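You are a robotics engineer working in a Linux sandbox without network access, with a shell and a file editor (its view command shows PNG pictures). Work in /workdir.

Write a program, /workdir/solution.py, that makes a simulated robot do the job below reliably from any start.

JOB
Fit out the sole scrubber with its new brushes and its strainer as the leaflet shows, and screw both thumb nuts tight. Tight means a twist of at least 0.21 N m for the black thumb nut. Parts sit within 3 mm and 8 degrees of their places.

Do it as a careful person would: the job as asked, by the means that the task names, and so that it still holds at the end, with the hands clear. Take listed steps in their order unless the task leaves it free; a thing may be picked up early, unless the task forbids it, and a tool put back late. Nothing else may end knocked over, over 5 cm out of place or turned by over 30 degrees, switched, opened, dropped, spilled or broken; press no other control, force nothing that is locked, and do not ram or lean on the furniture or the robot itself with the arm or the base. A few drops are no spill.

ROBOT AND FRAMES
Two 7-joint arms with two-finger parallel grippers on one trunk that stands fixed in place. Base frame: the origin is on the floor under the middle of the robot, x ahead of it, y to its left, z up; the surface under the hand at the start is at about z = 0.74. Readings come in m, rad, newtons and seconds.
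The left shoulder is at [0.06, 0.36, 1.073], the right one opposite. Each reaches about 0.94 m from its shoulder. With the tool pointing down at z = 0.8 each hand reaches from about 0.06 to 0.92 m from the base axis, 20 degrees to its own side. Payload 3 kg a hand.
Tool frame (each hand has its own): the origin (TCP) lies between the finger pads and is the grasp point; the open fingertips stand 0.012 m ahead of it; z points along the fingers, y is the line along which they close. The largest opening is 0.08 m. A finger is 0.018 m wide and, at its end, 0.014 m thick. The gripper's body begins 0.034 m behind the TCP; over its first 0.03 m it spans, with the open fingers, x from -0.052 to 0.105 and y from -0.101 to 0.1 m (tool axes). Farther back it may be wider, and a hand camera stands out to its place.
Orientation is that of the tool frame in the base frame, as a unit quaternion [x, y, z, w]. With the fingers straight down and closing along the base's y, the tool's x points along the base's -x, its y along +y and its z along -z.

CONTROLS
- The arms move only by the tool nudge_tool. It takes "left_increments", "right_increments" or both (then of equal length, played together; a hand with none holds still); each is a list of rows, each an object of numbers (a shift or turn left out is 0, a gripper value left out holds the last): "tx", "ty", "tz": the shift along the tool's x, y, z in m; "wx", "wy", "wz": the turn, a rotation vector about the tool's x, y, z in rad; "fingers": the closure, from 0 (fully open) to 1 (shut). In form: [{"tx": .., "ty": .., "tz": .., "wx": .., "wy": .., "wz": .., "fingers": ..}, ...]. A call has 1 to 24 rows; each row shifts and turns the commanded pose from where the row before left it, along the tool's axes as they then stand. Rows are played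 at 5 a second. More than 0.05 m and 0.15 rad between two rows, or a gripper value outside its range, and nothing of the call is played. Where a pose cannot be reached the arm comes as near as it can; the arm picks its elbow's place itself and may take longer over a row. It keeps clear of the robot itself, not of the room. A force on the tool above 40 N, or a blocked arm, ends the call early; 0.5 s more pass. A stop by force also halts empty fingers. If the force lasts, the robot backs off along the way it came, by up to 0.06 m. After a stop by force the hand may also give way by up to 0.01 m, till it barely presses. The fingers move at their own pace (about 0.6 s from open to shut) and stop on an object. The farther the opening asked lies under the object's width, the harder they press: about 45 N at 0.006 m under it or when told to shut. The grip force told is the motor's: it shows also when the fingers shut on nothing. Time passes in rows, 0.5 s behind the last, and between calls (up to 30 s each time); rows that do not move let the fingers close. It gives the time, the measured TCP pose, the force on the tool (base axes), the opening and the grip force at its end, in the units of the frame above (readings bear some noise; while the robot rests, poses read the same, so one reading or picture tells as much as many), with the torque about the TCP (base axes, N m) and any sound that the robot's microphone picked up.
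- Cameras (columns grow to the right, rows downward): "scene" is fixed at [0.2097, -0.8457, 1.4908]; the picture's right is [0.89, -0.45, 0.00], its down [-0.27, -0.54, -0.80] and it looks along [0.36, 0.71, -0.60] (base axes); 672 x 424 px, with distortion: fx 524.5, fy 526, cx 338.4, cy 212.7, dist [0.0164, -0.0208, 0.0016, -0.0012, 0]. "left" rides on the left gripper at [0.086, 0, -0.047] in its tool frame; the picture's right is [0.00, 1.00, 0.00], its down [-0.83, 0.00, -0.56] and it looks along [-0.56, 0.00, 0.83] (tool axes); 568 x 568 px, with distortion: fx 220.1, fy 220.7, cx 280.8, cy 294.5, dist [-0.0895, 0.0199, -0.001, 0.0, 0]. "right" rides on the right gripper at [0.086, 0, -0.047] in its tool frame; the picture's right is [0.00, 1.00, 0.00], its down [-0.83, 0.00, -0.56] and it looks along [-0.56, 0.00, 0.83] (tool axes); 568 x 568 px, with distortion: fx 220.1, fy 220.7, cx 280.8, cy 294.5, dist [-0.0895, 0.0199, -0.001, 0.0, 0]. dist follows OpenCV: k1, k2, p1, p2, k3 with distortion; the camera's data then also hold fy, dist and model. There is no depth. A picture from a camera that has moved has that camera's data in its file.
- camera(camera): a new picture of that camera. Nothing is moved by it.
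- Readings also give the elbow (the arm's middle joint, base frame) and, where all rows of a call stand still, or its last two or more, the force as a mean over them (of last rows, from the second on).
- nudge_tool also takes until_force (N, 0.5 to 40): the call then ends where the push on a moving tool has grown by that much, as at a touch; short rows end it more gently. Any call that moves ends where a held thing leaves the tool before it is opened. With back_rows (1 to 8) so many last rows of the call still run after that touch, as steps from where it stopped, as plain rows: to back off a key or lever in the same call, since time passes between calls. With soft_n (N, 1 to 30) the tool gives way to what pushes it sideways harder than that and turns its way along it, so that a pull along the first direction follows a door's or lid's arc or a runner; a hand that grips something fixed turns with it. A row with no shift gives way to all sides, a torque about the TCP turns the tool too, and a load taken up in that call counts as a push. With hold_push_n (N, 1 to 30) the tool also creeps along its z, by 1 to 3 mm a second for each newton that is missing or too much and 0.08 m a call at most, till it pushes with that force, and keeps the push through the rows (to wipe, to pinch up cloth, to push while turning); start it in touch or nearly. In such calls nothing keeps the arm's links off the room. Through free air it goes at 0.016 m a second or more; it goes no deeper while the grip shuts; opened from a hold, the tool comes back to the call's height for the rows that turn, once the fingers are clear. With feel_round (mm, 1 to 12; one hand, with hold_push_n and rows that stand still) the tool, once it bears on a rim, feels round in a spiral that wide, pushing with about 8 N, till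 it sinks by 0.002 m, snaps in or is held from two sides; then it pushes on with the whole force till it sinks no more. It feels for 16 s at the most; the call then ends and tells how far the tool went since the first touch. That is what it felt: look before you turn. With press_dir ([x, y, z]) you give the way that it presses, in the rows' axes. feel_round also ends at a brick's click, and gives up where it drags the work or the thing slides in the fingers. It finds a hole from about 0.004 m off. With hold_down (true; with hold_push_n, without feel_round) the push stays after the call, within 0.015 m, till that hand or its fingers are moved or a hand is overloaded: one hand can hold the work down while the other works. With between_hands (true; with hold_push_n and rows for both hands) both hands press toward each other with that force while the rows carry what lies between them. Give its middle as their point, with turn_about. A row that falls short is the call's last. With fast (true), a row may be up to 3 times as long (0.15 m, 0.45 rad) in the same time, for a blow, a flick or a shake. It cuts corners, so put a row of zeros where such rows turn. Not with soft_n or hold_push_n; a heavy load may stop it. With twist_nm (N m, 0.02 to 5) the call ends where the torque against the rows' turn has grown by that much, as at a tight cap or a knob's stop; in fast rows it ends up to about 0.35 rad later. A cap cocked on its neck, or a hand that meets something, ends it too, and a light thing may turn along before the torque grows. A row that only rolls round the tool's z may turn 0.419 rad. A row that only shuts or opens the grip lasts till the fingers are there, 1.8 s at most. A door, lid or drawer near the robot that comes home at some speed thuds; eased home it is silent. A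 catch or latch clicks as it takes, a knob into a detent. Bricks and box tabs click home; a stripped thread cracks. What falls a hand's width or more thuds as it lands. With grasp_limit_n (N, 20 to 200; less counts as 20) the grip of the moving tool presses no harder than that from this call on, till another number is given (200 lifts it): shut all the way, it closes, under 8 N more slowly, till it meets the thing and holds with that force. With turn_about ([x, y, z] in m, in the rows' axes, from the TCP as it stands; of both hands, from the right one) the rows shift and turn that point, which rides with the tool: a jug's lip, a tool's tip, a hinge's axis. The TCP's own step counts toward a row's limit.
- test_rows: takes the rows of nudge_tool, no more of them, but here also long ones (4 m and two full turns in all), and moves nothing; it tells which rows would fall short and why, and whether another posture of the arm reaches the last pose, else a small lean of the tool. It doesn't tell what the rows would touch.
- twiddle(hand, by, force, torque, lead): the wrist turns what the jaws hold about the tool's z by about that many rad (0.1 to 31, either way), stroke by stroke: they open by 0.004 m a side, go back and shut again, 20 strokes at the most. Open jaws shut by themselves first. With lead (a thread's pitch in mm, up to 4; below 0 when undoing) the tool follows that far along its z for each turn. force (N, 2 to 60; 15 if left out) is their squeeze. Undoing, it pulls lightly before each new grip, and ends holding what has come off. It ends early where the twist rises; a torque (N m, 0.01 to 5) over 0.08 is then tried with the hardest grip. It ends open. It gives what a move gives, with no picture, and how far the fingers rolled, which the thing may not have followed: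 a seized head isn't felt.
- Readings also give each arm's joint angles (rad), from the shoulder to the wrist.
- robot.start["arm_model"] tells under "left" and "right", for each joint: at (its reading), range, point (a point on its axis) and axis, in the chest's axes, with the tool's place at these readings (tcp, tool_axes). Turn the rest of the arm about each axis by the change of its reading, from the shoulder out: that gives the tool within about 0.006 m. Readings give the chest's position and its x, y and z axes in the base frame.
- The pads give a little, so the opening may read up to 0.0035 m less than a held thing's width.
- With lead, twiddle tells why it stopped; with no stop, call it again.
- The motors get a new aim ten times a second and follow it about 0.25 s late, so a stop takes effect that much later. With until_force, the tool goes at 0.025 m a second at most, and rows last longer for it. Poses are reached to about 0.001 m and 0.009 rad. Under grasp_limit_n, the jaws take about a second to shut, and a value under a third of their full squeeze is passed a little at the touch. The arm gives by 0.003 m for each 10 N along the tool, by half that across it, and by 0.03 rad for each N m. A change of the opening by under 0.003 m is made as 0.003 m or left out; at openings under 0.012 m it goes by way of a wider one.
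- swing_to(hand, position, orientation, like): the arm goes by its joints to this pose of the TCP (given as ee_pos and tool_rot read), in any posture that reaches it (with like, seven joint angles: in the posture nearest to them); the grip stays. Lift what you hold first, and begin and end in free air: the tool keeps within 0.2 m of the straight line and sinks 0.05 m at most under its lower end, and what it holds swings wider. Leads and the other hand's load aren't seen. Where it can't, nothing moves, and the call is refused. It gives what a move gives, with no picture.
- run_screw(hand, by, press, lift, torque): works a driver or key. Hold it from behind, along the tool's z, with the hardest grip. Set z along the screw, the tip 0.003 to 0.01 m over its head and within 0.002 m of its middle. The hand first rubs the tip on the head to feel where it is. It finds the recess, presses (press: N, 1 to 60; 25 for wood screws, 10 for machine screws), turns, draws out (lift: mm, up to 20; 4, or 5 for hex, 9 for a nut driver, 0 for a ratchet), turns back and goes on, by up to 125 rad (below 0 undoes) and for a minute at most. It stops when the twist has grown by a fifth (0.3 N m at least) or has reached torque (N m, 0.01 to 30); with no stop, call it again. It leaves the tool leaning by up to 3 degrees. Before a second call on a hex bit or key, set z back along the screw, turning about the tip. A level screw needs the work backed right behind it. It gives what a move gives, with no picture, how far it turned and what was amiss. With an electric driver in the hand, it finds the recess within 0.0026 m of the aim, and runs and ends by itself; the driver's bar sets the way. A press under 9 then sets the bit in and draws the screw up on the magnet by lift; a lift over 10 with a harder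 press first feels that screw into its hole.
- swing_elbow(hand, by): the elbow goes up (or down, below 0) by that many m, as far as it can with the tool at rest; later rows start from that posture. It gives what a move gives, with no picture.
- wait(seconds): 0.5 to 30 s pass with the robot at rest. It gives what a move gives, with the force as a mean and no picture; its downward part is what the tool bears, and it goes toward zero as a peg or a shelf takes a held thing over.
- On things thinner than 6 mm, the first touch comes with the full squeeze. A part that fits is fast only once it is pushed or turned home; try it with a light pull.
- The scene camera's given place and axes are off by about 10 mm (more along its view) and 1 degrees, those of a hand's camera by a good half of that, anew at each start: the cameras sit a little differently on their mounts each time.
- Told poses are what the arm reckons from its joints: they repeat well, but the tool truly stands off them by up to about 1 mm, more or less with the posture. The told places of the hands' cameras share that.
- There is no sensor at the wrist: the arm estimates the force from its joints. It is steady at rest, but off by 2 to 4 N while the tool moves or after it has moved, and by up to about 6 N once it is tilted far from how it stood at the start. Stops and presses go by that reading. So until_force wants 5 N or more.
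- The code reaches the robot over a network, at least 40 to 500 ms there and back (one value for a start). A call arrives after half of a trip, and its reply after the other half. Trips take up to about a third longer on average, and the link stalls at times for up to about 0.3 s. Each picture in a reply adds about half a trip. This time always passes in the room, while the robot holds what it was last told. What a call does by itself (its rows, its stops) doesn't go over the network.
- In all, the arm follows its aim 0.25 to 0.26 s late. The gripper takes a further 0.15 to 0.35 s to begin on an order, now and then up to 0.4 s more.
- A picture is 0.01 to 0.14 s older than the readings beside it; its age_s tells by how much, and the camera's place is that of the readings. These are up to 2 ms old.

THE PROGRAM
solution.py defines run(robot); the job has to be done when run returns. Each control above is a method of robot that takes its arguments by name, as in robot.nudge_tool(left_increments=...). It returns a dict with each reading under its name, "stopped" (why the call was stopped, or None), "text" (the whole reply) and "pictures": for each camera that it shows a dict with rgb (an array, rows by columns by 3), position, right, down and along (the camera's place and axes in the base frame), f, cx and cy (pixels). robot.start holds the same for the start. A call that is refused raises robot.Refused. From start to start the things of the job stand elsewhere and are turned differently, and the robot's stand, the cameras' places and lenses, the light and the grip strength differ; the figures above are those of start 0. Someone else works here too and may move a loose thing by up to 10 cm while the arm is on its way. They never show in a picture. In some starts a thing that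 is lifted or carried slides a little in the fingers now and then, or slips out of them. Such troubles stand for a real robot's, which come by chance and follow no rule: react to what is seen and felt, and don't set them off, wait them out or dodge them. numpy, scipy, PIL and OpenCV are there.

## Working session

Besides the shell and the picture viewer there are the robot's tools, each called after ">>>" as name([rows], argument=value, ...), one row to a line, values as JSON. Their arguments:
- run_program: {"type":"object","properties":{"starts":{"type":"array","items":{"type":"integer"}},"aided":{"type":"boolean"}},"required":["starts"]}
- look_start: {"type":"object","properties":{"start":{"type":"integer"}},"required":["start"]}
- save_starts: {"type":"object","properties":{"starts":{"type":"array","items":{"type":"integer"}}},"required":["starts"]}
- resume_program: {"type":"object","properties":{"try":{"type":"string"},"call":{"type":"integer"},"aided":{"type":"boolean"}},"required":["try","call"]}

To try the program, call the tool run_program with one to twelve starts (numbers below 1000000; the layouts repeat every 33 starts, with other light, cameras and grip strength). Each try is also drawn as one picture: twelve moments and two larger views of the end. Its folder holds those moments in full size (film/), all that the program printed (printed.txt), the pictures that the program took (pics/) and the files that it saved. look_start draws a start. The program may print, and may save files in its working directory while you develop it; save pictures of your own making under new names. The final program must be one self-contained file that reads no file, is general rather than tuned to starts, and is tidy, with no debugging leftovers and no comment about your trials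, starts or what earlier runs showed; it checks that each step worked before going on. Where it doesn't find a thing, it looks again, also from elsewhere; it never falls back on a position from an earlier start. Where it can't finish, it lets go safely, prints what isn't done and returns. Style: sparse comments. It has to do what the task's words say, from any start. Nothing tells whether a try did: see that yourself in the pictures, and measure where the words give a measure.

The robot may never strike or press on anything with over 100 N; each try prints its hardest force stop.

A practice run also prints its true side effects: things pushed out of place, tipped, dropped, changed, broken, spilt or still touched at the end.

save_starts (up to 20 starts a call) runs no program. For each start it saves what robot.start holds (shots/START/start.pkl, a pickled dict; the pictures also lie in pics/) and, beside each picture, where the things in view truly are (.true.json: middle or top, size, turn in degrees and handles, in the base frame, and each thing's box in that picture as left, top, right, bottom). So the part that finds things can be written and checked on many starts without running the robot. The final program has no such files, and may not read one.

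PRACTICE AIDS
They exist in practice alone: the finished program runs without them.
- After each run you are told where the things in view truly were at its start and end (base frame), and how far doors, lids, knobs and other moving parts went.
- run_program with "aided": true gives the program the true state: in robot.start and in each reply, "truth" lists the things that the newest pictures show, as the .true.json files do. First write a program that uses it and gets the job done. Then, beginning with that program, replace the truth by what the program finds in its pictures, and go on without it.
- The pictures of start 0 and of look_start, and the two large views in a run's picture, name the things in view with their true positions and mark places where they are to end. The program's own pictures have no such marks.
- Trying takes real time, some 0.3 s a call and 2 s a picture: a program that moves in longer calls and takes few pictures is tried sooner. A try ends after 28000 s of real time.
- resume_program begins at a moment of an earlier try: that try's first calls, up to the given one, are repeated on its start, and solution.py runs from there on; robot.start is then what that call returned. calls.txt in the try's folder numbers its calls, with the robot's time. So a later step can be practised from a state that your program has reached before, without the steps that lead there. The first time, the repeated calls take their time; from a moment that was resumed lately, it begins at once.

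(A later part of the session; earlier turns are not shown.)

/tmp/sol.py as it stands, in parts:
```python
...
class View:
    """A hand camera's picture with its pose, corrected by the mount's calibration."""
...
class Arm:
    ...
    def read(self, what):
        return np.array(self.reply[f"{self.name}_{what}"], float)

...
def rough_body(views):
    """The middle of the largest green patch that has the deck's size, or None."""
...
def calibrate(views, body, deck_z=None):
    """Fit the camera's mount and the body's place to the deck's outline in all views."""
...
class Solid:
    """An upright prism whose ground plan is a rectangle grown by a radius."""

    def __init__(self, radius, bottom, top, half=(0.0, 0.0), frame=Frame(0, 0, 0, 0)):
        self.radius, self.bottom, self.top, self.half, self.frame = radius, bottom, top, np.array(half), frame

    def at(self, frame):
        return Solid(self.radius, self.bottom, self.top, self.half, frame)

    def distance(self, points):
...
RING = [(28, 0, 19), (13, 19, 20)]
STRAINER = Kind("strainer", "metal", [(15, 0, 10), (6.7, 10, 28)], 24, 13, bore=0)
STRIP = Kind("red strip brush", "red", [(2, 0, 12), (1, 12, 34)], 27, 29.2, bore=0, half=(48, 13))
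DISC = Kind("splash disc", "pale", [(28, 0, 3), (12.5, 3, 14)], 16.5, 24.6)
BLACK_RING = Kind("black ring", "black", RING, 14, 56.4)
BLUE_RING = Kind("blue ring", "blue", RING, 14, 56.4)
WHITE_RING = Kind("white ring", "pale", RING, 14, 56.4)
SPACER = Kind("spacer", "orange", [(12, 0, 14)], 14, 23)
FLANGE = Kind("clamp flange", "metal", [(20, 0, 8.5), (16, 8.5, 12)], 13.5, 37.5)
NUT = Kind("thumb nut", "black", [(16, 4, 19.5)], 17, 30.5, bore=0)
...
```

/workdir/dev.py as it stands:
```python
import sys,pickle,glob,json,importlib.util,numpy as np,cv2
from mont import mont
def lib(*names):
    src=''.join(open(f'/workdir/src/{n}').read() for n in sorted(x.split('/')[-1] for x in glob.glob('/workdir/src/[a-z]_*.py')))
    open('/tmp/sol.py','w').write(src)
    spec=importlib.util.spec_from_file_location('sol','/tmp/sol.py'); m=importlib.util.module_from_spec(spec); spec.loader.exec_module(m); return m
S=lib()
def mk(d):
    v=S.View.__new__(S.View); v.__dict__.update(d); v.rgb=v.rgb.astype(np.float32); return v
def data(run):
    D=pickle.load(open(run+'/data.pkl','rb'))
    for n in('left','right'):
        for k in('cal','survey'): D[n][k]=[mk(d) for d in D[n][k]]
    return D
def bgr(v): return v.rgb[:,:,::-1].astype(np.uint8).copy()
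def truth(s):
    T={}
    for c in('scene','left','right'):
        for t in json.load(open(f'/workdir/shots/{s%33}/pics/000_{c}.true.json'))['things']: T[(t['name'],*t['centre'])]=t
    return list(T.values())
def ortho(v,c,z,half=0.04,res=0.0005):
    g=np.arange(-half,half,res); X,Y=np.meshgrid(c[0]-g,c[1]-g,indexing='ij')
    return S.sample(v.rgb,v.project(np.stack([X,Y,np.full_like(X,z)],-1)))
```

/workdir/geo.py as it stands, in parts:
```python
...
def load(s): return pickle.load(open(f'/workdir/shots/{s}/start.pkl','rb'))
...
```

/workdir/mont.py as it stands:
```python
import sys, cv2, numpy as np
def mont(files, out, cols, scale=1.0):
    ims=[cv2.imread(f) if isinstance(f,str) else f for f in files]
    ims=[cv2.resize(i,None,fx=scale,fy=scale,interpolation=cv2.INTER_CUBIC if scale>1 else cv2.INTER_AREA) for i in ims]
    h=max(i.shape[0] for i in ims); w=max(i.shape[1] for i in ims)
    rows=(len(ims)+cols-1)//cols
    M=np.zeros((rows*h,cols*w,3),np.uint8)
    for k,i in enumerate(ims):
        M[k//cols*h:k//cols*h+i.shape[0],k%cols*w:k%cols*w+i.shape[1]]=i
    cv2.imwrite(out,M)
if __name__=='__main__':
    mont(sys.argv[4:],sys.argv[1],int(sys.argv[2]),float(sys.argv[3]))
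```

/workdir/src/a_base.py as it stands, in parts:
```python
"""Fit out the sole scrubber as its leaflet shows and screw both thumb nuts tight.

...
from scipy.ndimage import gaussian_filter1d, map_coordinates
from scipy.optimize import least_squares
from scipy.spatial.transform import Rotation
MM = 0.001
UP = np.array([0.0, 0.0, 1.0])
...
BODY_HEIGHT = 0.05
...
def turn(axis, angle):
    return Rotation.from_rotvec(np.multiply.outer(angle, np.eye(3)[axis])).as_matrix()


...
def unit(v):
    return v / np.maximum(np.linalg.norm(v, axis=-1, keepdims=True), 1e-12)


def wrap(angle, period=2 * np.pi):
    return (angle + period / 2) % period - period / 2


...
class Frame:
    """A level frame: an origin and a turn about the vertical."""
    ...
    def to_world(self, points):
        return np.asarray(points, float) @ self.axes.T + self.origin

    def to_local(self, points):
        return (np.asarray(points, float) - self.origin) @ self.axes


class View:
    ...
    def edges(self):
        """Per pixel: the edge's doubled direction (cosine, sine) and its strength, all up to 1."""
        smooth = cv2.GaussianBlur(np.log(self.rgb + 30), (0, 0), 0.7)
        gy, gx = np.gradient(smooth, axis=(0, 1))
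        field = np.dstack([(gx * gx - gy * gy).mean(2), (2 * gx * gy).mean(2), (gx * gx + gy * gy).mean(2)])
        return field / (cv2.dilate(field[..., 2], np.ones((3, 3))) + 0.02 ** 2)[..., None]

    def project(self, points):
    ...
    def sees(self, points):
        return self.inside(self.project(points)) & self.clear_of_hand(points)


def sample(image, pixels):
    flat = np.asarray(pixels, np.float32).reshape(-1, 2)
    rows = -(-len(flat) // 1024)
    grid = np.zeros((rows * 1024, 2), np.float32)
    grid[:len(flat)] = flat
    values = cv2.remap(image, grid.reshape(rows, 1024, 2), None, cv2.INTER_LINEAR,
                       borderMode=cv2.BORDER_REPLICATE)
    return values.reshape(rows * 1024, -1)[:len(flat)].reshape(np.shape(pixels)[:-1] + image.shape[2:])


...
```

View /workdir/v/a.png

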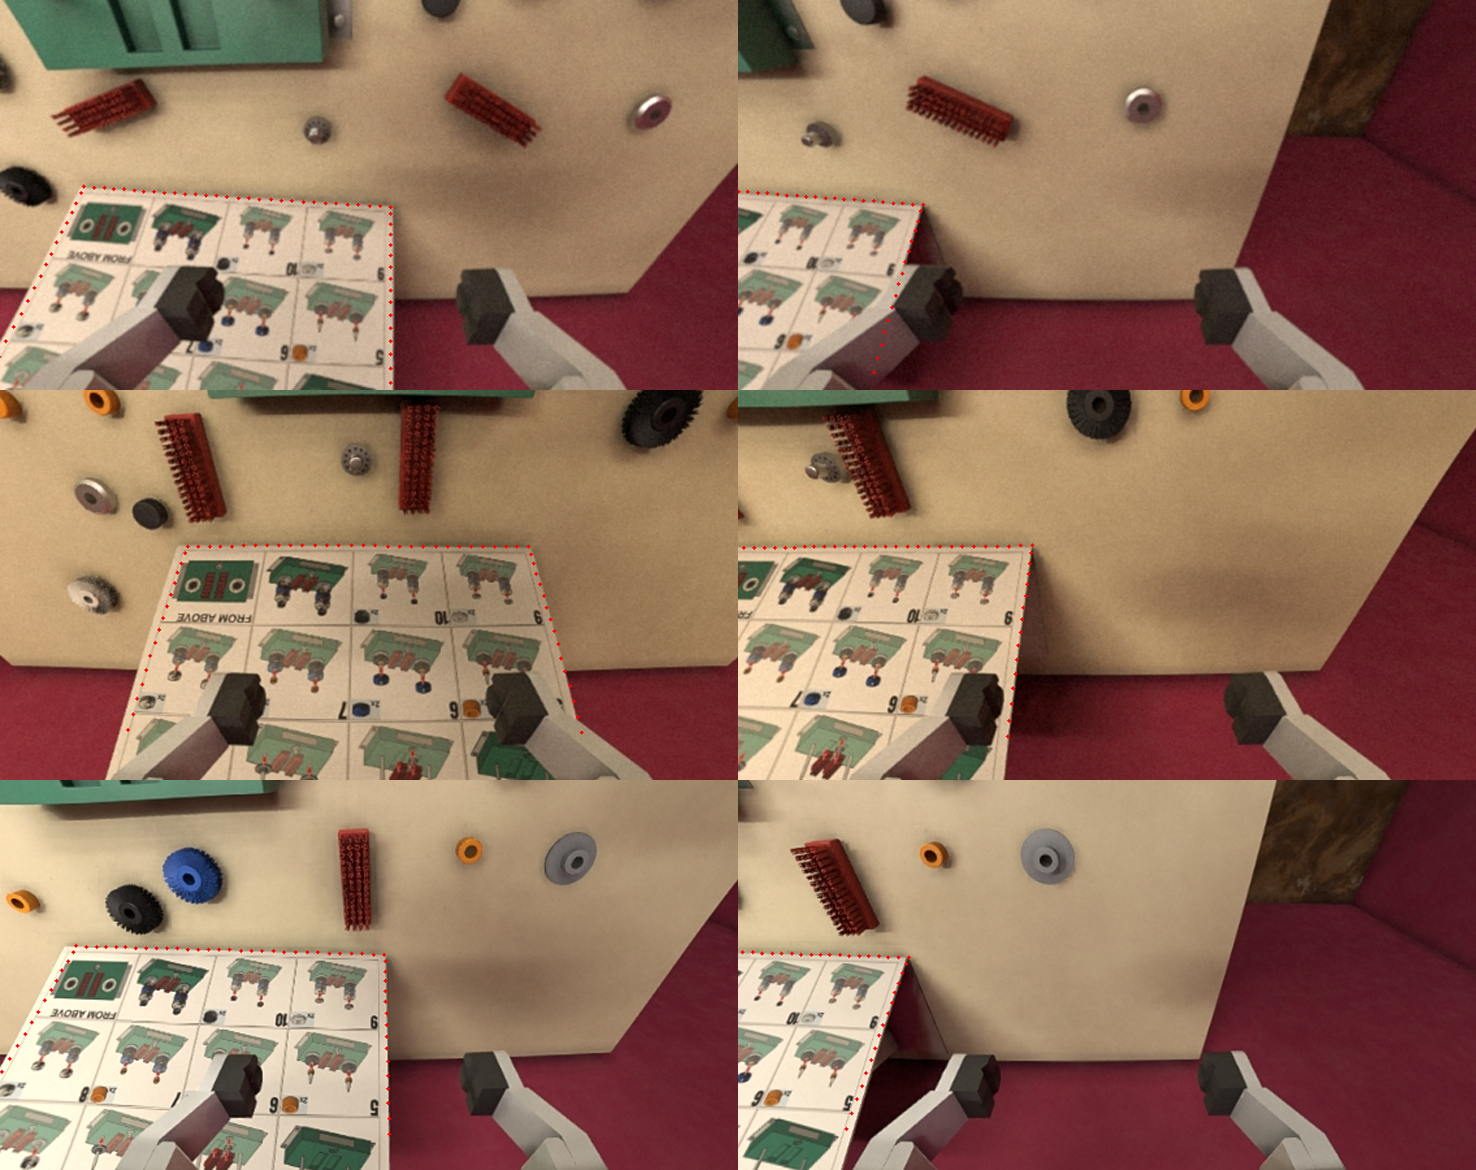

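```bash
cd /workdir && cat > src/b_parts.py <<'E'


# ---------------------------------------------------------------- shapes

class Solid:
    """An upright prism whose ground plan is a rectangle grown by a radius."""

    def __init__(self, radius, bottom, top, half=(0.0, 0.0), frame=Frame(0, 0, 0, 0)):
        self.radius, self.bottom, self.top, self.half, self.frame = radius, bottom, top, np.array(half), frame

    def at(self, frame):
        return Solid(self.radius, self.bottom, self.top, self.half, frame)

    def distance(self, points):
        p = self.frame.to_local(points)
        dx, dy = np.abs(p[..., 0]) - self.half[0], np.abs(p[..., 1]) - self.half[1]
        return corner(corner(dx, dy) - self.radius, np.maximum(p[..., 2] - self.top, self.bottom - p[..., 2]))

    def rim(self, z):
        """Points round the prism at that height, with their tangents."""
        if not self.half.any():
            angle = np.linspace(0, 2 * np.pi, 16 if self.radius < 0.01 else 32, endpoint=False)
            normals = np.c_[np.cos(angle), np.sin(angle), 0 * angle]
            return self.radius * normals + z * UP, np.cross(UP, normals)
        points, tangents = [], []
        for axis, sign in product((0, 1), (-1, 1)):
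            middle, along = sign * np.eye(3)[axis] * (self.half[axis] + self.radius), np.eye(3)[1 - axis]
            for share in np.linspace(-0.9, 0.9, 12):
                points.append(middle + along * share * self.half[1 - axis] + z * UP)
                tangents.append(along)
        return np.array(points), np.array(tangents)


class Leaflet:
    """The board behind the scrubber; it leans back from the middle of its lower edge."""
    HALF_WIDTH, LENGTH, LEAN = 0.21, 0.3, 0.47

    def __init__(self, frame):
        self.frame = frame

    def distance(self, points):
        x, y, z = np.moveaxis(self.frame.to_local(points), -1, 0)
        steepest = self.LEAN - 0.05
        front = z * np.sin(steepest) - x * np.cos(steepest)
        return corner(corner(front, z - self.LENGTH * np.cos(steepest)), np.abs(y) - self.HALF_WIDTH) - 0.004


def corner(a, b):
    """The distance from the meet of two square-standing half spaces, given the distance from each."""
    return np.hypot(np.maximum(a, 0), np.maximum(b, 0)) + np.minimum(np.maximum(a, b), 0)


def hidden(points, eye, solids, depth=0.2, steps=40):
    rays = points[..., None, :] + unit(eye - points)[..., None, :] * np.linspace(0, depth, steps + 1)[1:, None]
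    return np.any([(solid.distance(rays) < -0.0003).any(-1) for solid in solids], 0)


class Kind:
    """A sort of part. Sections are (radius, bottom, top) in mm; its tint is its colour over the table's."""

    def __init__(self, name, sections, grip_height, width, tint, bore=6.5, half=(0, 0), shiny=False):
        self.name, self.grip_height, self.width = name, grip_height * MM, width * MM
        self.tint, self.shiny, self.round = np.array(tint), shiny, not any(half)
        self.solids = [Solid(*np.multiply(section, MM), np.multiply(half, MM)) for section in sections]
        self.height = max(solid.top for solid in self.solids)
        self.radius = max(solid.radius + np.hypot(*solid.half) for solid in self.solids)
        widest = self.solids[0]
        rims = [solid.rim(solid.top) for solid in self.solids] + [widest.rim(widest.bottom)]
        if bore:
            rims.append(Solid(bore * MM, 0, 0).rim(self.height))
        self.points, self.tangents = (np.concatenate(column) for column in zip(*rims))
        self.face = widest.rim(widest.top)[0] * [0.75, 0.75, 1]


RING = [(28, 0, 19), (13, 19, 20)]
STRAINER = Kind("strainer", [(15, 0, 10), (6.7, 10, 28)], 24, 13, (0.58, 0.55, 0.62), bore=0, shiny=True)
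STRIP = Kind("red strip brush", [(2, 0, 12), (1, 12, 34)], 31, 29.2, (0.5, 0.18, 0.17), bore=0, half=(48, 13))
DISC = Kind("splash disc", [(28, 0, 3), (12.5, 3, 14)], 16.5, 24.6, (0.67, 0.72, 0.85))
BLACK_RING = Kind("black ring", RING, 14, 56.4, (0.16, 0.15, 0.18))
BLUE_RING = Kind("blue ring", RING, 14, 56.4, (0.2, 0.36, 0.8))
WHITE_RING = Kind("white ring", RING, 14, 56.4, (0.86, 0.89, 0.99))
SPACER = Kind("spacer", [(12, 0, 14)], 14, 23, (1.1, 0.77, 0.36))
FLANGE = Kind("clamp flange", [(20, 0, 8.5), (16, 8.5, 12)], 13.5, 37.5, (0.85, 0.72, 0.85), shiny=True)
NUT = Kind("thumb nut", [(16, 4, 19.5)], 17, 30.5, (0.3, 0.3, 0.34), bore=0)
STACK = (DISC, BLACK_RING, SPACER, BLUE_RING, SPACER, WHITE_RING, FLANGE, NUT)
KIT = [STRAINER, STRIP, STRIP] + 2 * list(STACK)


class Part:
    def __init__(self, kind, frame):
        self.kind, self.frame = kind, frame

    @property
    def solids(self):
        return [solid.at(self.frame) for solid in self.kind.solids]


# ---------------------------------------------------------------- finding things

def grid(reach, step):
    steps = np.arange(-reach, reach + step / 2, step)
    return np.array([(x, y, 0) for x, y in product(steps, steps)])


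def edge_votes(view, field, points, tangents, shifts):
    """How well the picture's edges run along the given ones, for each shift and point."""
    along = unit(view.project(points + MM * tangents) - view.project(points))
    wanted = np.c_[along[:, 1] ** 2 - along[:, 0] ** 2, -2 * along[:, 0] * along[:, 1]]
    return (sample(field, view.project(points + shifts[:, None]))[..., :2] * wanted).sum(-1)


def edge_match(part, view, shifts, screens):
    kind, frame = part.kind, part.frame
    shown = ~hidden(kind.points, frame.to_local(view.at), kind.solids, 0.03, 12)
    points, tangents = frame.to_world(kind.points[shown]), kind.tangents[shown] @ frame.axes.T
    shown = view.sees(points) & ~hidden(points, view.at, screens)
    if shown.mean() < 0.5:
        return None
    return edge_votes(view, view.edges, points[shown], tangents[shown], shifts).mean(-1)


def search(part, views, screens, reach, step, turns=(0.0,)):
    """The best match of the part's edges near where it is thought to be: (score, part)."""
    best, shifts = (0.0, part), grid(reach, step)
    for yaw in part.frame.yaw + np.array(turns):
        turned = Part(part.kind, Frame(*part.frame.origin, yaw))
        scores = [s for s in (edge_match(turned, view, shifts, screens) for view in views) if s is not None]
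        if scores and np.mean(scores, 0).max() > best[0]:
            scores = np.mean(scores, 0)
            best = scores.max(), Part(part.kind, Frame(*(part.frame.origin + shifts[scores.argmax()]), yaw))
    return best


def colour_match(part, views):
    kind, frame = part.kind, part.frame
    face, around = frame.to_world(kind.face), frame.to_world(Solid(kind.radius + 0.014, 0, 0).rim(0)[0])
    tints = [np.median(sample(v.rgb, v.project(face)), 0) / (np.median(sample(v.rgb, v.project(around)), 0) + 1)
             for v in views]
    off = np.log((np.median(tints, 0) + 0.1) / (kind.tint + 0.1))
    bright, hue = (0.9, 0.45) if kind.shiny else (0.5, 0.3)
    return np.exp(-0.5 * (off.mean() / bright) ** 2 - 0.5 * ((off - off.mean()) ** 2).sum() / hue ** 2)


def nearest_views(views, point, screens, count=4):
    usable = [v for v in views if v.sees(point) and not hidden(point, v.at, screens)]
    return sorted(usable, key=lambda v: np.linalg.norm(v.at - point) ** 2 / (v.at - point)[2])[:count]


def find_leaflet(views, body):
    side, up = np.eye(3)[1], turn(1, Leaflet.LEAN) @ UP
    share, half = np.linspace(0.05, 0.95, 12)[:, None], Leaflet.HALF_WIDTH * side
    points = np.r_[share * half, -share * half, half + 0.2 * share * up, 0.2 * share * up - half]
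    tangents = np.repeat([side, up], 24, 0)
    outside = points + 0.02 * np.repeat([-np.eye(3)[0], -np.eye(3)[0], side, -side], 12, 0)
    frame = Frame(*body.to_world([0.27, 0, -BODY_HEIGHT]), body.yaw)
    for blur, reach, step, swing in ((4, 0.12, 0.01, 0.16), (1.5, 0.012, 0.003, 0.04)):
        fields = [cv2.GaussianBlur(view.edges, (0, 0), blur) for view in views]
        shifts, found = grid(reach, step), []
        for yaw in frame.yaw + np.linspace(-swing, swing, 9):
            turned, votes = Frame(*frame.origin, yaw), []
            for view, field in zip(views, fields):
                shown = view.sees(turned.to_world(points))
                on, off = (edge_votes(view, field, turned.to_world(p[shown]), tangents[shown] @ turned.axes.T, shifts)
                           for p in (points, outside))
                votes.append(on - np.abs(off))
            scores = np.concatenate(votes, 1).mean(1)
            found.append((scores.max(), *(frame.origin + shifts[scores.argmax()]), yaw))
        score, frame = max(found)[0], Frame(*max(found)[1:])
    return Leaflet(frame) if score > 0.15 else None


def plan_view(views, z, deck):
    """The table from above, merged from all views: (points, edge strength, colour)."""
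    x, y = np.meshgrid(np.arange(0.26, 1.05, 0.003), np.arange(-0.75, 0.75, 0.003), indexing="ij")
    points = np.stack([x, y, np.full_like(x, z)], -1)
    total, weights = 0, 1e-9
    for view in views:
        rays, pixels = view.at - points, view.project(points)
        weight = view.sees(points) * (rays[..., 2] / (rays * rays).sum(-1)) ** 3
        if z < deck.frame.origin[2]:
            weight *= deck.distance(points + rays * ((deck.frame.origin[2] - z) / rays[..., 2:])) > 0.003
        strength = cv2.GaussianBlur(sample(view.edges[..., 2], pixels), (0, 0), 2.0)
        total = total + weight[..., None] * np.log(np.dstack([strength + 0.02, sample(view.rgb, pixels) + 10]))
        weights = weights + weight
    merged = np.exp(total / weights[..., None]) * (weights > 1e-3)[..., None]
    return points, merged[..., 0].astype(np.float32), merged[..., 1:]


def find_parts(views, kinds, deck, leaflet):
    """Find one loose part for each of the kinds; those that aren't seen are left out."""
    table = deck.frame.origin[2] - BODY_HEIGHT
    points, strength, colour = plan_view(views, table + 0.012, deck)
    free = (deck.distance(points) > 0.008) & (leaflet.distance(points) > 0.008)
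    strength = cv2.GaussianBlur(strength * free, (0, 0), 2.5)
    strength -= cv2.morphologyEx(strength, cv2.MORPH_OPEN, np.ones((29, 29)))
    peaks = free & (strength == cv2.dilate(strength, np.ones((9, 9)))) & (strength > 0.05)
    guesses = [Part(kind, Frame(x, y, table, 0)) for x, y, _ in points[peaks] for kind in set(kinds) if kind.round]
    if STRIP in kinds:
        red = free & (colour[..., 0] > 1.8 * colour[..., 1]) & (colour[..., 2] < 1.3 * colour[..., 1])
        count, labels = cv2.connectedComponents(red.astype(np.uint8))
        for blob in (points[labels == label][:, :2] for label in range(1, count)):
            if 150 < len(blob) < 1200:
                axis = np.linalg.eigh(np.cov(blob.T))[1][:, 1]
                guesses.append(Part(STRIP, Frame(*blob.mean(0), table, np.arctan2(axis[1], axis[0]))))
    found = []
    for guess in guesses:
        near = nearest_views(views, guess.frame.origin + 0.012 * UP, [deck])
        turns = (0.0,) if guess.kind.round else np.linspace(-0.15, 0.15, 7)
        score, part = search(guess, near, [deck], 0.7 * min(guess.kind.radius, 0.024), 0.0015, turns)
        if score > 0.1:
            found.append((score * colour_match(part, near), part))
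    return share_out(found, kinds)


def share_out(found, kinds):
    """Give each kind its own spot so that the scores add up to the most."""
    spots = []
    for score, part in sorted(found, key=lambda item: -item[0]):
        for spot in spots:
            if next(iter(spot.values()))[1].solids[0].distance(part.frame.origin + 0.005 * UP) < 0.01:
                spot.setdefault(part.kind, (score, part))
                break
        else:
            spots.append({part.kind: (score, part)})
    scores = np.array([[spot.get(kind, [0])[0] for spot in spots] for kind in kinds]).reshape(len(kinds), -1)
    pairs = zip(*linear_sum_assignment(scores, maximize=True))
    DEBUG['spots'] = spots
    return [spots[j][kinds[i]][1] for i, j in pairs if scores[i, j] > 0.12]
DEBUG={}
E
sed -i 's/from scipy.optimize import least_squares/from scipy.optimize import least_squares, linear_sum_assignment/' src/a_base.py
cat >> dev.py <<'E'
NM={'splash disc':S.DISC,'black brush ring':S.BLACK_RING,'blue brush ring':S.BLUE_RING,'white brush ring':S.WHITE_RING,'orange spacer':S.SPACER,'clamp flange':S.FLANGE,'red strip brush':S.STRIP,'drain strainer':S.STRAINER}
np.set_printoptions(precision=3,suppress=True,linewidth=200)
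E
cat > t4.py <<'E'
from dev import *
import time
for s in map(int,sys.argv[1:]):
    D=data(f'runs/008_start{s}'); t0=time.time()
    V=[v for n in('left','right') for v in D[n]['survey']]
    body=S.Frame(*D['right']['body']); deck=S.Solid(0,-0.05,0,S.BODY_HALF,body)
    L=S.find_leaflet(V,body); t1=time.time()
    P=S.find_parts(V,S.KIT,deck,L)
    print(s,'leaf',L.frame.origin-body.origin,round(L.frame.yaw,3),'n',len(P),'t %.1f %.1f'%(t1-t0,time.time()-t1),end=' ')
    worst=0;wy=0
    for t in truth(s):
        d,p=min(((np.linalg.norm(p.frame.origin[:2]-t['centre'][:2]),p) for p in P if p.kind is NM[t['name']]),key=lambda x:x[0])
        worst=max(worst,d)
        if p.kind is S.STRIP: wy=max(wy,abs(S.wrap(p.frame.yaw-np.radians(t['yaw']-90),np.pi)))
        if d>0.004: print('BAD',t['name'],t['centre'],d)
    print('worst %.1f mm %.3f'%(worst*1000,wy))
    used=[];rest=[];marg=[]
    for sp in S.DEBUG['spots']:
        u=[(sc,p) for sc,p in sp.values() if p in P]
        if u:
            used.append((round(u[0][0],2),u[0][1].kind.name)); o=max([(sc,p.kind.name) for sc,p in sp.values() if p not in P]+[(0,'')]); marg.append((round(u[0][0]-o[0],2),u[0][1].kind.name,o[1]))
        else: sc,p=next(iter(sp.values())); rest.append((round(sc,2),p.kind.name,*np.round(p.frame.origin[:2],2)))
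    f=lambda l:'; '.join(' '.join(map(str,x)) for x in l)
    print('   low',f(sorted(used)[:3]),'| margin',f(sorted(marg)[:2]),'| false',f(sorted(rest)[::-1][:2]))
E
time python t4.py 0 3 10 12 15 20 26 27 29 31
```

```text
Traceback (most recent call last):
  File "/workdir/t4.py", line 7, in <module>
    L=S.find_leaflet(V,body); t1=time.time()
  File "/tmp/sol.py", line 465, in find_leaflet
    on, off = (edge_votes(view, field, turned.to_world(p[shown]), tangents[shown] @ turned.axes.T, shifts)
    ^^^^^^^
  File "/tmp/sol.py", line 465, in <genexpr>
    on, off = (edge_votes(view, field, turned.to_world(p[shown]), tangents[shown] @ turned.axes.T, shifts)
               ~~~~~~~~~~^^^^^^^^^^^^^^^^^^^^^^^^^^^^^^^^^^^^^^^^^^^^^^^^^^^^^^^^^^^^^^^^^^^^^^^^^^^^^^^^^
  File "/tmp/sol.py", line 411, in edge_votes
    return (sample(field, view.project(points + shifts[:, None]))[..., :2] * wanted).sum(-1)
            ~~~~~~^^^^^^^^^^^^^^^^^^^^^^^^^^^^^^^^^^^^^^^^^^^^^^^
  File "/tmp/sol.py", line 133, in sample
    values = cv2.remap(image, grid.reshape(rows, 1024, 2), None, cv2.INTER_LINEAR,
cv2.error: OpenCV(4.12.0) /io/opencv/modules/imgproc/src/imgwarp.cpp:1703: error: (-215:Assertion failed) !_map1.empty() in function 'remap'


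real	0m0.694s
user	0m0.690s
sys	0m0.136s
```

```bash
cd /workdir && sed -i 's|rows = -(-len(flat) // 1024)|rows = len(flat) // 1024 + 1|' src/a_base.py && time python t4.py 0 3 10 12 15 20 26 27 29 31
```

```text
0 leaf [ 0.253 -0.013 -0.05 ] -0.061 n 19 t 0.4 5.0 BAD black brush ring [0.66, 0.307, 0.75] 0.006203224967709321
BAD white brush ring [0.536, 0.319, 0.75] 0.42807835731323723
BAD white brush ring [0.746, -0.249, 0.75] 0.49004584479413754
worst 490.0 mm 0.019
   low 0.13 black ring; 0.15 white ring; 0.16 white ring | margin -0.02 white ring strainer; -0.01 white ring strainer | false 0.19 clamp flange 0.27 -0.58; 0.17 strainer 0.28 -0.12
3 leaf [ 0.25  0.   -0.05] 0.002 n 16 t 0.4 5.1 Traceback (most recent call last):
  File "/workdir/t4.py", line 12, in <module>
    d,p=min(((np.linalg.norm(p.frame.origin[:2]-t['centre'][:2]),p) for p in P if p.kind is NM[t['name']]),key=lambda x:x[0])
        ~~~^^^^^^^^^^^^^^^^^^^^^^^^^^^^^^^^^^^^^^^^^^^^^^^^^^^^^^^^^^^^^^^^^^^^^^^^^^^^^^^^^^^^^^^^^^^^^^^^^^^^^^^^^^^^^^^^^^
ValueError: min() iterable argument is empty

real	0m11.253s
user	0m11.306s
sys	0m0.164s
```

```bash
cd /workdir && cat > t5.py <<'E'
from dev import *
s=int(sys.argv[1])
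D=data(f'runs/008_start{s}')
V=[v for n in('left','right') for v in D[n]['survey']]
body=S.Frame(*D['right']['body']); deck=S.Solid(0,-0.05,0,S.BODY_HALF,body)
L=S.find_leaflet(V,body)
points,strength,colour=S.plan_view(V,0.752,deck)
free = (deck.distance(points) > 0.008) & (L.distance(points) > 0.008)
st = cv2.GaussianBlur(strength * free, (0, 0), 2.5).astype(np.float32)
st -= cv2.morphologyEx(st, cv2.MORPH_OPEN, np.ones((29, 29)))
peaks = free & (st == cv2.dilate(st, np.ones((9, 9)))) & (st > 0.05)
a=np.dstack([np.clip(st*500,0,255)]*3).astype(np.uint8); a[peaks]=(0,0,255)
mont([a[::-1,::-1].copy(),colour[::-1,::-1,::-1].clip(0,255).astype(np.uint8)],'v/a.png',2,1.9)
E
python t5.py 3
```

```text
(no output)
```

View /workdir/v/a.png

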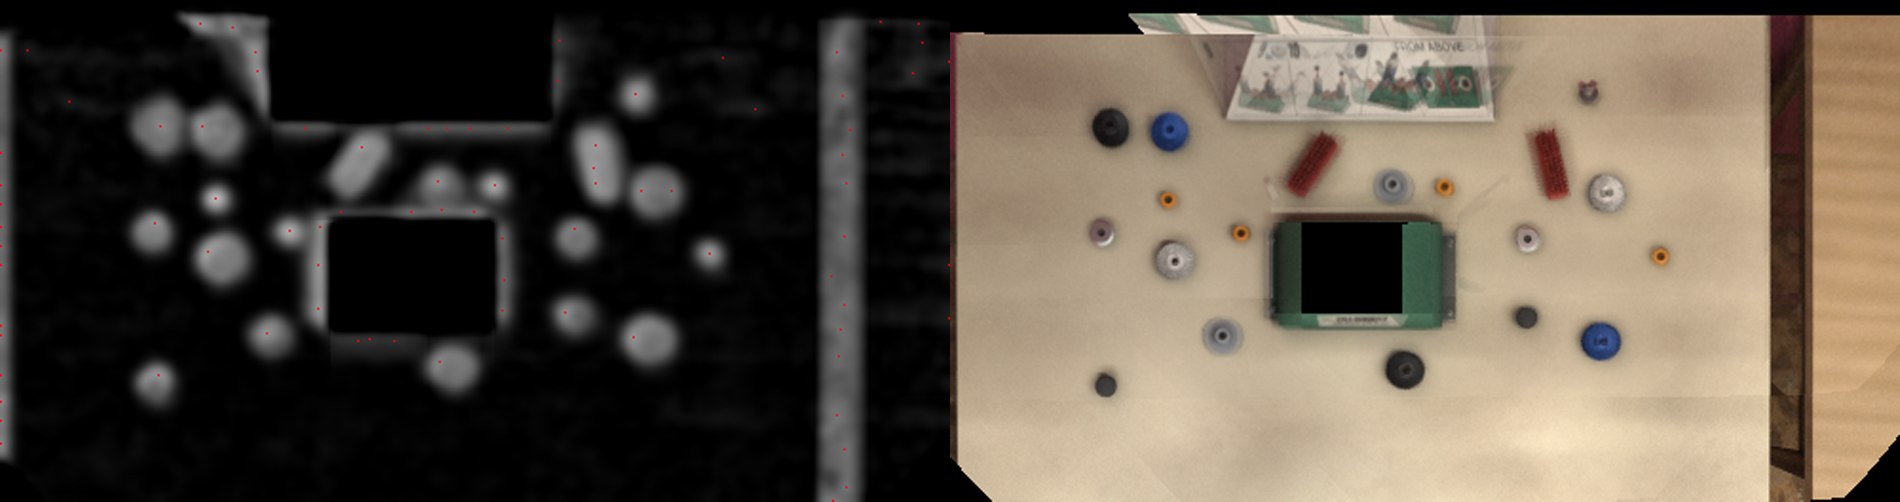

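```bash
cd /workdir && python - <<'E'
s=open('src/b_parts.py').read()
old=s[s.index("    strength = cv2.GaussianBlur(strength * free"):s.index("    if STRIP in kinds:")]
new='''    strength = (strength - cv2.morphologyEx(strength, cv2.MORPH_OPEN, np.ones((33, 33)))) * free
    guesses = []
    for kind in {kind for kind in kinds if kind.round}:
        blobs = cv2.GaussianBlur(strength, (0, 0), 0.6 * kind.radius / 0.003)
        peaks = free & (blobs == cv2.dilate(blobs, np.ones((7, 7)))) & (blobs > 0.06)
        guesses += [Part(kind, Frame(x, y, table, 0)) for x, y, _ in points[peaks]]
'''
s=s.replace(old,new)
open('src/b_parts.py','w').write(s)
E
time python t4.py 0 3 10 12 15 20 26 27 29 31
```

```text
0 leaf [ 0.253 -0.013 -0.05 ] -0.061 n 19 t 0.4 3.8 worst 2.2 mm 0.019
   low 0.25 red strip brush; 0.3 red strip brush; 0.33 white ring | margin 0.09 white ring splash disc; 0.11 clamp flange splash disc | false 0.19 clamp flange 0.27 -0.58; 0.18 clamp flange 0.25 -0.39
3 leaf [ 0.25  0.   -0.05] 0.002 n 19 t 0.4 3.8 worst 2.6 mm 0.014
   low 0.25 thumb nut; 0.26 thumb nut; 0.31 red strip brush | margin 0.07 thumb nut clamp flange; 0.07 thumb nut strainer | false 0.16 strainer 1.01 0.44; 0.15 white ring 0.27 -0.58
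10 leaf [ 0.256  0.004 -0.05 ] -0.007 n 19 t 0.4 3.8 BAD red strip brush [0.777, -0.301, 0.757] 0.004433438540030843
worst 4.4 mm 0.013
   low 0.23 thumb nut; 0.24 red strip brush; 0.3 red strip brush | margin 0.05 thumb nut strainer; 0.13 white ring splash disc | false 0.2 strainer 1.04 -0.21; 0.17 white ring 0.27 -0.63
12 leaf [ 0.233 -0.017 -0.05 ] 0.0 n 18 t 0.4 3.9 worst 3.0 mm 0.009
   low 0.28 red strip brush; 0.3 red strip brush; 0.31 black ring | margin 0.12 white ring splash disc; 0.15 strainer clamp flange | false 0.15 strainer 1.02 0.37; 0.14 strainer 0.3 -0.52
15 leaf [ 0.25 -0.   -0.05] -0.001 n 19 t 0.4 3.7 worst 2.7 mm 0.060
   low 0.29 red strip brush; 0.29 red strip brush; 0.38 thumb nut | margin 0.16 strainer clamp flange; 0.17 white ring splash disc | false 0.19 white ring 1.03 0.39; 0.17 strainer 0.29 -0.61
20 leaf [ 0.256 -0.013 -0.05 ] -0.019 n 19 t 0.4 4.4 worst 2.6 mm 0.017
   low 0.2 thumb nut; 0.28 red strip brush; 0.33 red strip brush | margin -0.01 thumb nut white ring; 0.14 black ring thumb nut | false 0.19 clamp flange 0.27 -0.1; 0.17 white ring 0.26 -0.48
26 leaf [ 0.253  0.02  -0.05 ] -0.032 n 19 t 0.4 3.7 worst 2.1 mm 0.010
   low 0.24 white ring; 0.26 thumb nut; 0.36 black ring | margin 0.03 thumb nut strainer; 0.05 white ring splash disc | false 0.16 strainer 0.35 -0.71; 0.15 thumb nut 0.56 0.08
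27 leaf [ 0.253  0.095 -0.05 ] 0.013 n 19 t 0.5 3.7 worst 2.5 mm 0.039
   low 0.29 thumb nut; 0.31 red strip brush; 0.31 red strip brush | margin 0.11 thumb nut splash disc; 0.14 white ring splash disc | false 0.19 strainer 0.29 -0.61; 0.16 strainer 0.56 -0.08
29 leaf [ 0.269  0.066 -0.05 ] -0.012 n 19 t 0.4 3.7 worst 2.2 mm 0.002
   low 0.31 red strip brush; 0.32 thumb nut; 0.34 thumb nut | margin 0.09 thumb nut strainer; 0.1 thumb nut strainer | false 0.17 clamp flange 1.05 -0.29; 0.14 strainer 1.04 -0.21
31 leaf [ 0.259  0.046 -0.05 ] -0.034 n 19 t 0.4 3.9 worst 3.3 mm 0.058
   low 0.27 red strip brush; 0.29 thumb nut; 0.31 clamp flange | margin 0.08 clamp flange splash disc; 0.08 thumb nut splash disc | false 0.19 splash disc 1.05 -0.15; 0.17 strainer 0.56 -0.08
real	0m43.374s
user	0m43.429s
sys	0m0.264s
```

```bash
cd /workdir && cat > t6.py <<'E'
from dev import *
ims=[]
for s in (3,10,12,20,26,27):
    D=data(f'runs/008_start{s}')
    V=[v for n in('left','right') for v in D[n]['survey']]
    body=S.Frame(*D['right']['body']); deck=S.Solid(0,-0.05,0,S.BODY_HALF,body)
    L=S.find_leaflet(V,body); P=S.find_parts(V,S.KIT,deck,L)
    if len(P)<19:
        print([p.kind.name for p in P if p.kind in(S.NUT,S.STRAINER)]); c=S.plan_view(V,0.752,deck)[2]; cv2.imwrite('v/b.png',c[::-1,::-1,::-1].clip(0,255).astype(np.uint8))
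    for p in P:
        if p.kind is S.NUT:
            near=S.nearest_views(V,p.frame.origin+0.012*S.UP,[deck])
            print(s,p.frame.origin,'%.2f %.2f'%(S.search(p,near,[deck],0.002,0.001)[0],S.colour_match(p,near)))
            for v in near[:3]:
                im=ortho(v,p.frame.origin,0.7595,0.035)[:,:,::-1].astype(np.uint8).copy(); cv2.circle(im,(70,70),32,(0,255,0),1); ims.append(im)
mont(ims,'v/a.png',12)
E
python t6.py
```

```text
3 [ 0.547 -0.158  0.74 ] 0.39 0.98
3 [0.447 0.5   0.74 ] 0.29 0.99
10 [ 0.784 -0.158  0.74 ] 0.31 0.99
10 [0.6   0.454 0.74 ] 0.51 0.97
['strainer', 'thumb nut']
12 [0.61  0.388 0.739] 0.50 1.00
20 [0.772 0.451 0.74 ] 0.26 0.98
20 [ 0.48 -0.44  0.74] 0.55 0.99
26 [ 0.388 -0.397  0.74 ] 0.57 0.87
26 [0.408 0.101 0.74 ] 0.27 0.95
27 [ 0.468 -0.322  0.74 ] 0.49 0.98
27 [0.778 0.325 0.74 ] 0.48 0.97
```

View /workdir/v/a.png

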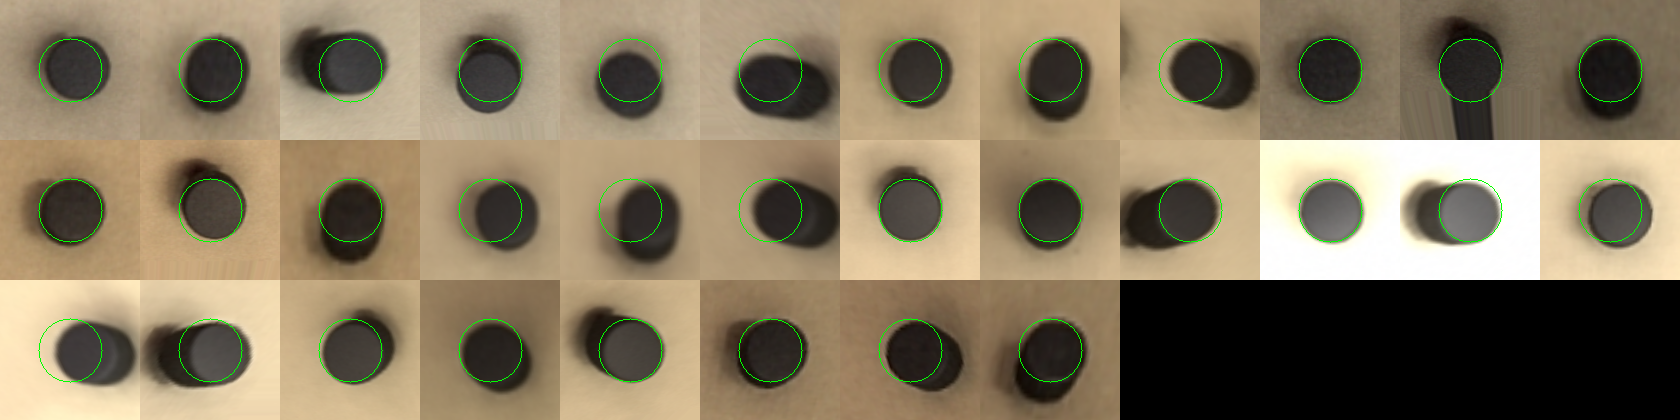

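View /workdir/v/b.png

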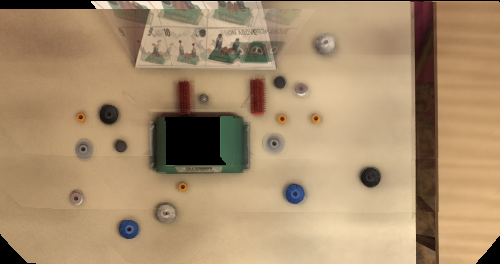

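```bash
cd /workdir && python - <<'E'
s=open('src/b_parts.py').read()
s=s.replace('''        turns = (0.0,) if guess.kind.round else np.linspace(-0.15, 0.15, 7)
        score, part = search(guess, near, [deck], 0.7 * min(guess.kind.radius, 0.024), 0.0015, turns)
        if score > 0.1:
            found.append((score * colour_match(part, near), part))
''','''        found.append(locate(guess, near, [deck], 0.022))
''')
s=s.replace('''def nearest_views(''','''def locate(part, views, screens, reach):
    """Fit the part to the views, from coarse to fine: (score, part)."""
    for reach, step, swing in ((reach, 0.002, 0.15), (0.003, 0.0007, 0.045), (0.0008, 0.0002, 0.012)):
        score, part = search(part, views, screens, reach, step, np.linspace(-swing, swing, 1 if part.kind.round else 7))
        if score < 0.1:
            return 0.0, part
    return score * colour_match(part, views), part


def nearest_views(''')
s=s.replace("reach, step, turns=(0.0,)):","reach, step, turns):").replace("part.frame.yaw + np.array(turns)","part.frame.yaw + turns")
s=s.replace("np.arange(0.26, 1.05, 0.003)","np.arange(0.29, 1.02, 0.003)")
s=s.replace("(4, 0.12, 0.01, 0.16)","(4, 0.16, 0.01, 0.16)")
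s=s.replace("0.6 * kind.radius / 0.003)","0.5 * kind.radius / 0.003)")
s=s.replace("if scores[i, j] > 0.12]","if scores[i, j] > 0.2]")
open('src/b_parts.py','w').write(s)
E
time python t4.py 0 3 10 12 15 20 26 27 29 31
```

```text
0 leaf [ 0.253 -0.013 -0.05 ] -0.061 n 19 t 0.5 7.2 worst 2.2 mm 0.014
   low 0.26 red strip brush; 0.32 red strip brush; 0.33 white ring | margin 0.09 white ring splash disc; 0.11 clamp flange splash disc | false 0.2 strainer 0.27 0.16; 0.19 strainer 0.28 -0.47
3 leaf [ 0.25  0.   -0.05] 0.002 n 19 t 0.5 7.1 worst 2.7 mm 0.005
   low 0.32 red strip brush; 0.33 red strip brush; 0.39 black ring | margin 0.2 clamp flange splash disc; 0.2 clamp flange strainer | false 0.19 strainer 1.01 0.4; 0.16 strainer 0.67 0.76
10 leaf [ 0.256  0.004 -0.05 ] -0.007 n 19 t 0.5 6.7 worst 3.9 mm 0.005
   low 0.26 red strip brush; 0.31 red strip brush; 0.37 clamp flange | margin 0.15 clamp flange splash disc; 0.18 strainer clamp flange | false 0.2 strainer 0.29 -0.61; 0.16 strainer 0.56 -0.08
12 leaf [ 0.233 -0.017 -0.05 ] 0.0 n 19 t 0.5 6.8 worst 3.6 mm 0.004
   low 0.28 red strip brush; 0.31 strainer; 0.32 black ring | margin 0.12 white ring splash disc; 0.15 strainer clamp flange | false 0.18 strainer 0.35 -0.54; 0.16 strainer 0.41 -0.52
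15 leaf [ 0.25 -0.   -0.05] -0.001 n 19 t 0.5 6.6 worst 3.9 mm 0.013
   low 0.29 red strip brush; 0.3 red strip brush; 0.4 black ring | margin 0.15 strainer clamp flange; 0.19 white ring splash disc | false 0.21 strainer 0.29 -0.61; 0.17 thumb nut 0.55 0.18
20 leaf [ 0.256 -0.013 -0.05 ] -0.019 n 19 t 0.5 8.2 worst 2.4 mm 0.013
   low 0.29 red strip brush; 0.33 red strip brush; 0.39 black ring | margin 0.16 black ring thumb nut; 0.16 white ring splash disc | false 0.21 strainer 0.74 -0.16; 0.21 strainer 0.28 -0.14
26 leaf [ 0.253  0.02  -0.05 ] -0.032 n 19 t 0.5 6.6 worst 1.9 mm 0.010
   low 0.27 white ring; 0.36 black ring; 0.39 splash disc | margin 0.1 white ring splash disc; 0.14 white ring splash disc | false 0.27 strainer 0.69 0.06; 0.21 strainer 1.03 0.21
27 leaf [ 0.253  0.095 -0.05 ] 0.013 n 19 t 0.5 6.8 worst 2.4 mm 0.019
   low 0.32 red strip brush; 0.33 red strip brush; 0.36 black ring | margin 0.15 strainer clamp flange; 0.15 white ring splash disc | false 0.22 strainer 0.29 -0.61; 0.16 strainer 0.56 -0.08
29 leaf [ 0.269  0.066 -0.05 ] -0.012 n 19 t 0.5 6.7 worst 1.6 mm 0.009
   low 0.31 red strip brush; 0.37 red strip brush; 0.41 white ring | margin 0.16 white ring splash disc; 0.18 white ring splash disc | false 0.19 strainer 0.29 0.61; 0.16 thumb nut 0.55 0.08
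31 leaf [ 0.259  0.046 -0.05 ] -0.034 n 19 t 0.5 7.3 worst 3.8 mm 0.007
   low 0.27 red strip brush; 0.33 red strip brush; 0.35 clamp flange | margin 0.11 clamp flange splash disc; 0.12 strainer clamp flange | false 0.2 strainer 1.02 -0.61; 0.18 white ring 0.29 -0.62
real	1m15.499s
user	1m15.494s
sys	0m0.312s
```

```bash
cd /workdir && cat > t7.py <<'E'
from dev import *
def V(n,m=np.zeros(6),run='004'): return S.View(pickle.load(open(f'runs/{run}_start1/{n}.pkl','rb')),m)
try: m=np.load('m1.npy'); body=S.Frame(*m[6:]); m=m[:6]
except Exception:
    B=[V('B%02d'%i) for i in range(12)]
    m,body,good=S.calibrate(B,S.rough_body(B),0.79); np.save('m1.npy',np.r_[m,body.origin,body.yaw]); print(m,body.origin,good)
deck=S.Solid(0,-0.05,0,S.BODY_HALF,body)
def draw(v,p,half=70,k=4):
    c=v.project(p.frame.origin+0.01*S.UP); 
    M=np.array([[k,0,k*(half-c[0])],[0,k,k*(half-c[1])]]); im=cv2.warpAffine(bgr(v),M,(2*half*k,2*half*k),flags=cv2.INTER_CUBIC)
    sh=~S.hidden(p.kind.points,p.frame.to_local(v.at),p.kind.solids,0.03,12)
    for u in v.project(p.frame.to_world(p.kind.points[sh])): cv2.circle(im,tuple(np.round(M@np.r_[u,1]).astype(int).tolist()),2,(0,255,0),-1)
    return im
if __name__=='__main__':
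    ims=[]
    t=[t for t in truth(1) if 'strip' in t['name'] and t['centre'][1]<0][0]; print(t)
    p=S.Part(S.STRIP,S.Frame(*t['centre'][:2],0.74,np.radians(t['yaw']-90)))
    for i in range(3):
        v=V(f'strip{i}',m); sc,q=S.locate(p,[v],[deck],0.01); print(sc,q.frame.origin*1000,q.frame.yaw,v.tcp); ims.append(draw(v,p,105,3))
    mont(ims,'v/a.png',3)
E
python t7.py
```

```text
[-0.     0.002  0.002 -0.005 -0.002 -0.001] [ 0.616 -0.15   0.79 ] True
{'name': 'red strip brush', 'centre': [0.703, -0.377, 0.757], 'size': [0.03, 0.1, 0.034], 'yaw': 125.0, 'tilt': 0, 'foot_top_z': [0.74, 0.774], 'box': [235, 271, 276, 318]}
0.426407593204185 [ 701.2 -374.   740. ] 0.6228652381980153 [ 0.733 -0.377  0.859]
0.4317570895571566 [ 701.5 -373.9  740. ] 0.6298652381980153 [ 0.703 -0.377  0.8  ]
0.3807474075204981 [ 707.1 -375.3  740. ] 0.6178652381980153 [ 0.683 -0.377  0.79 ]
```

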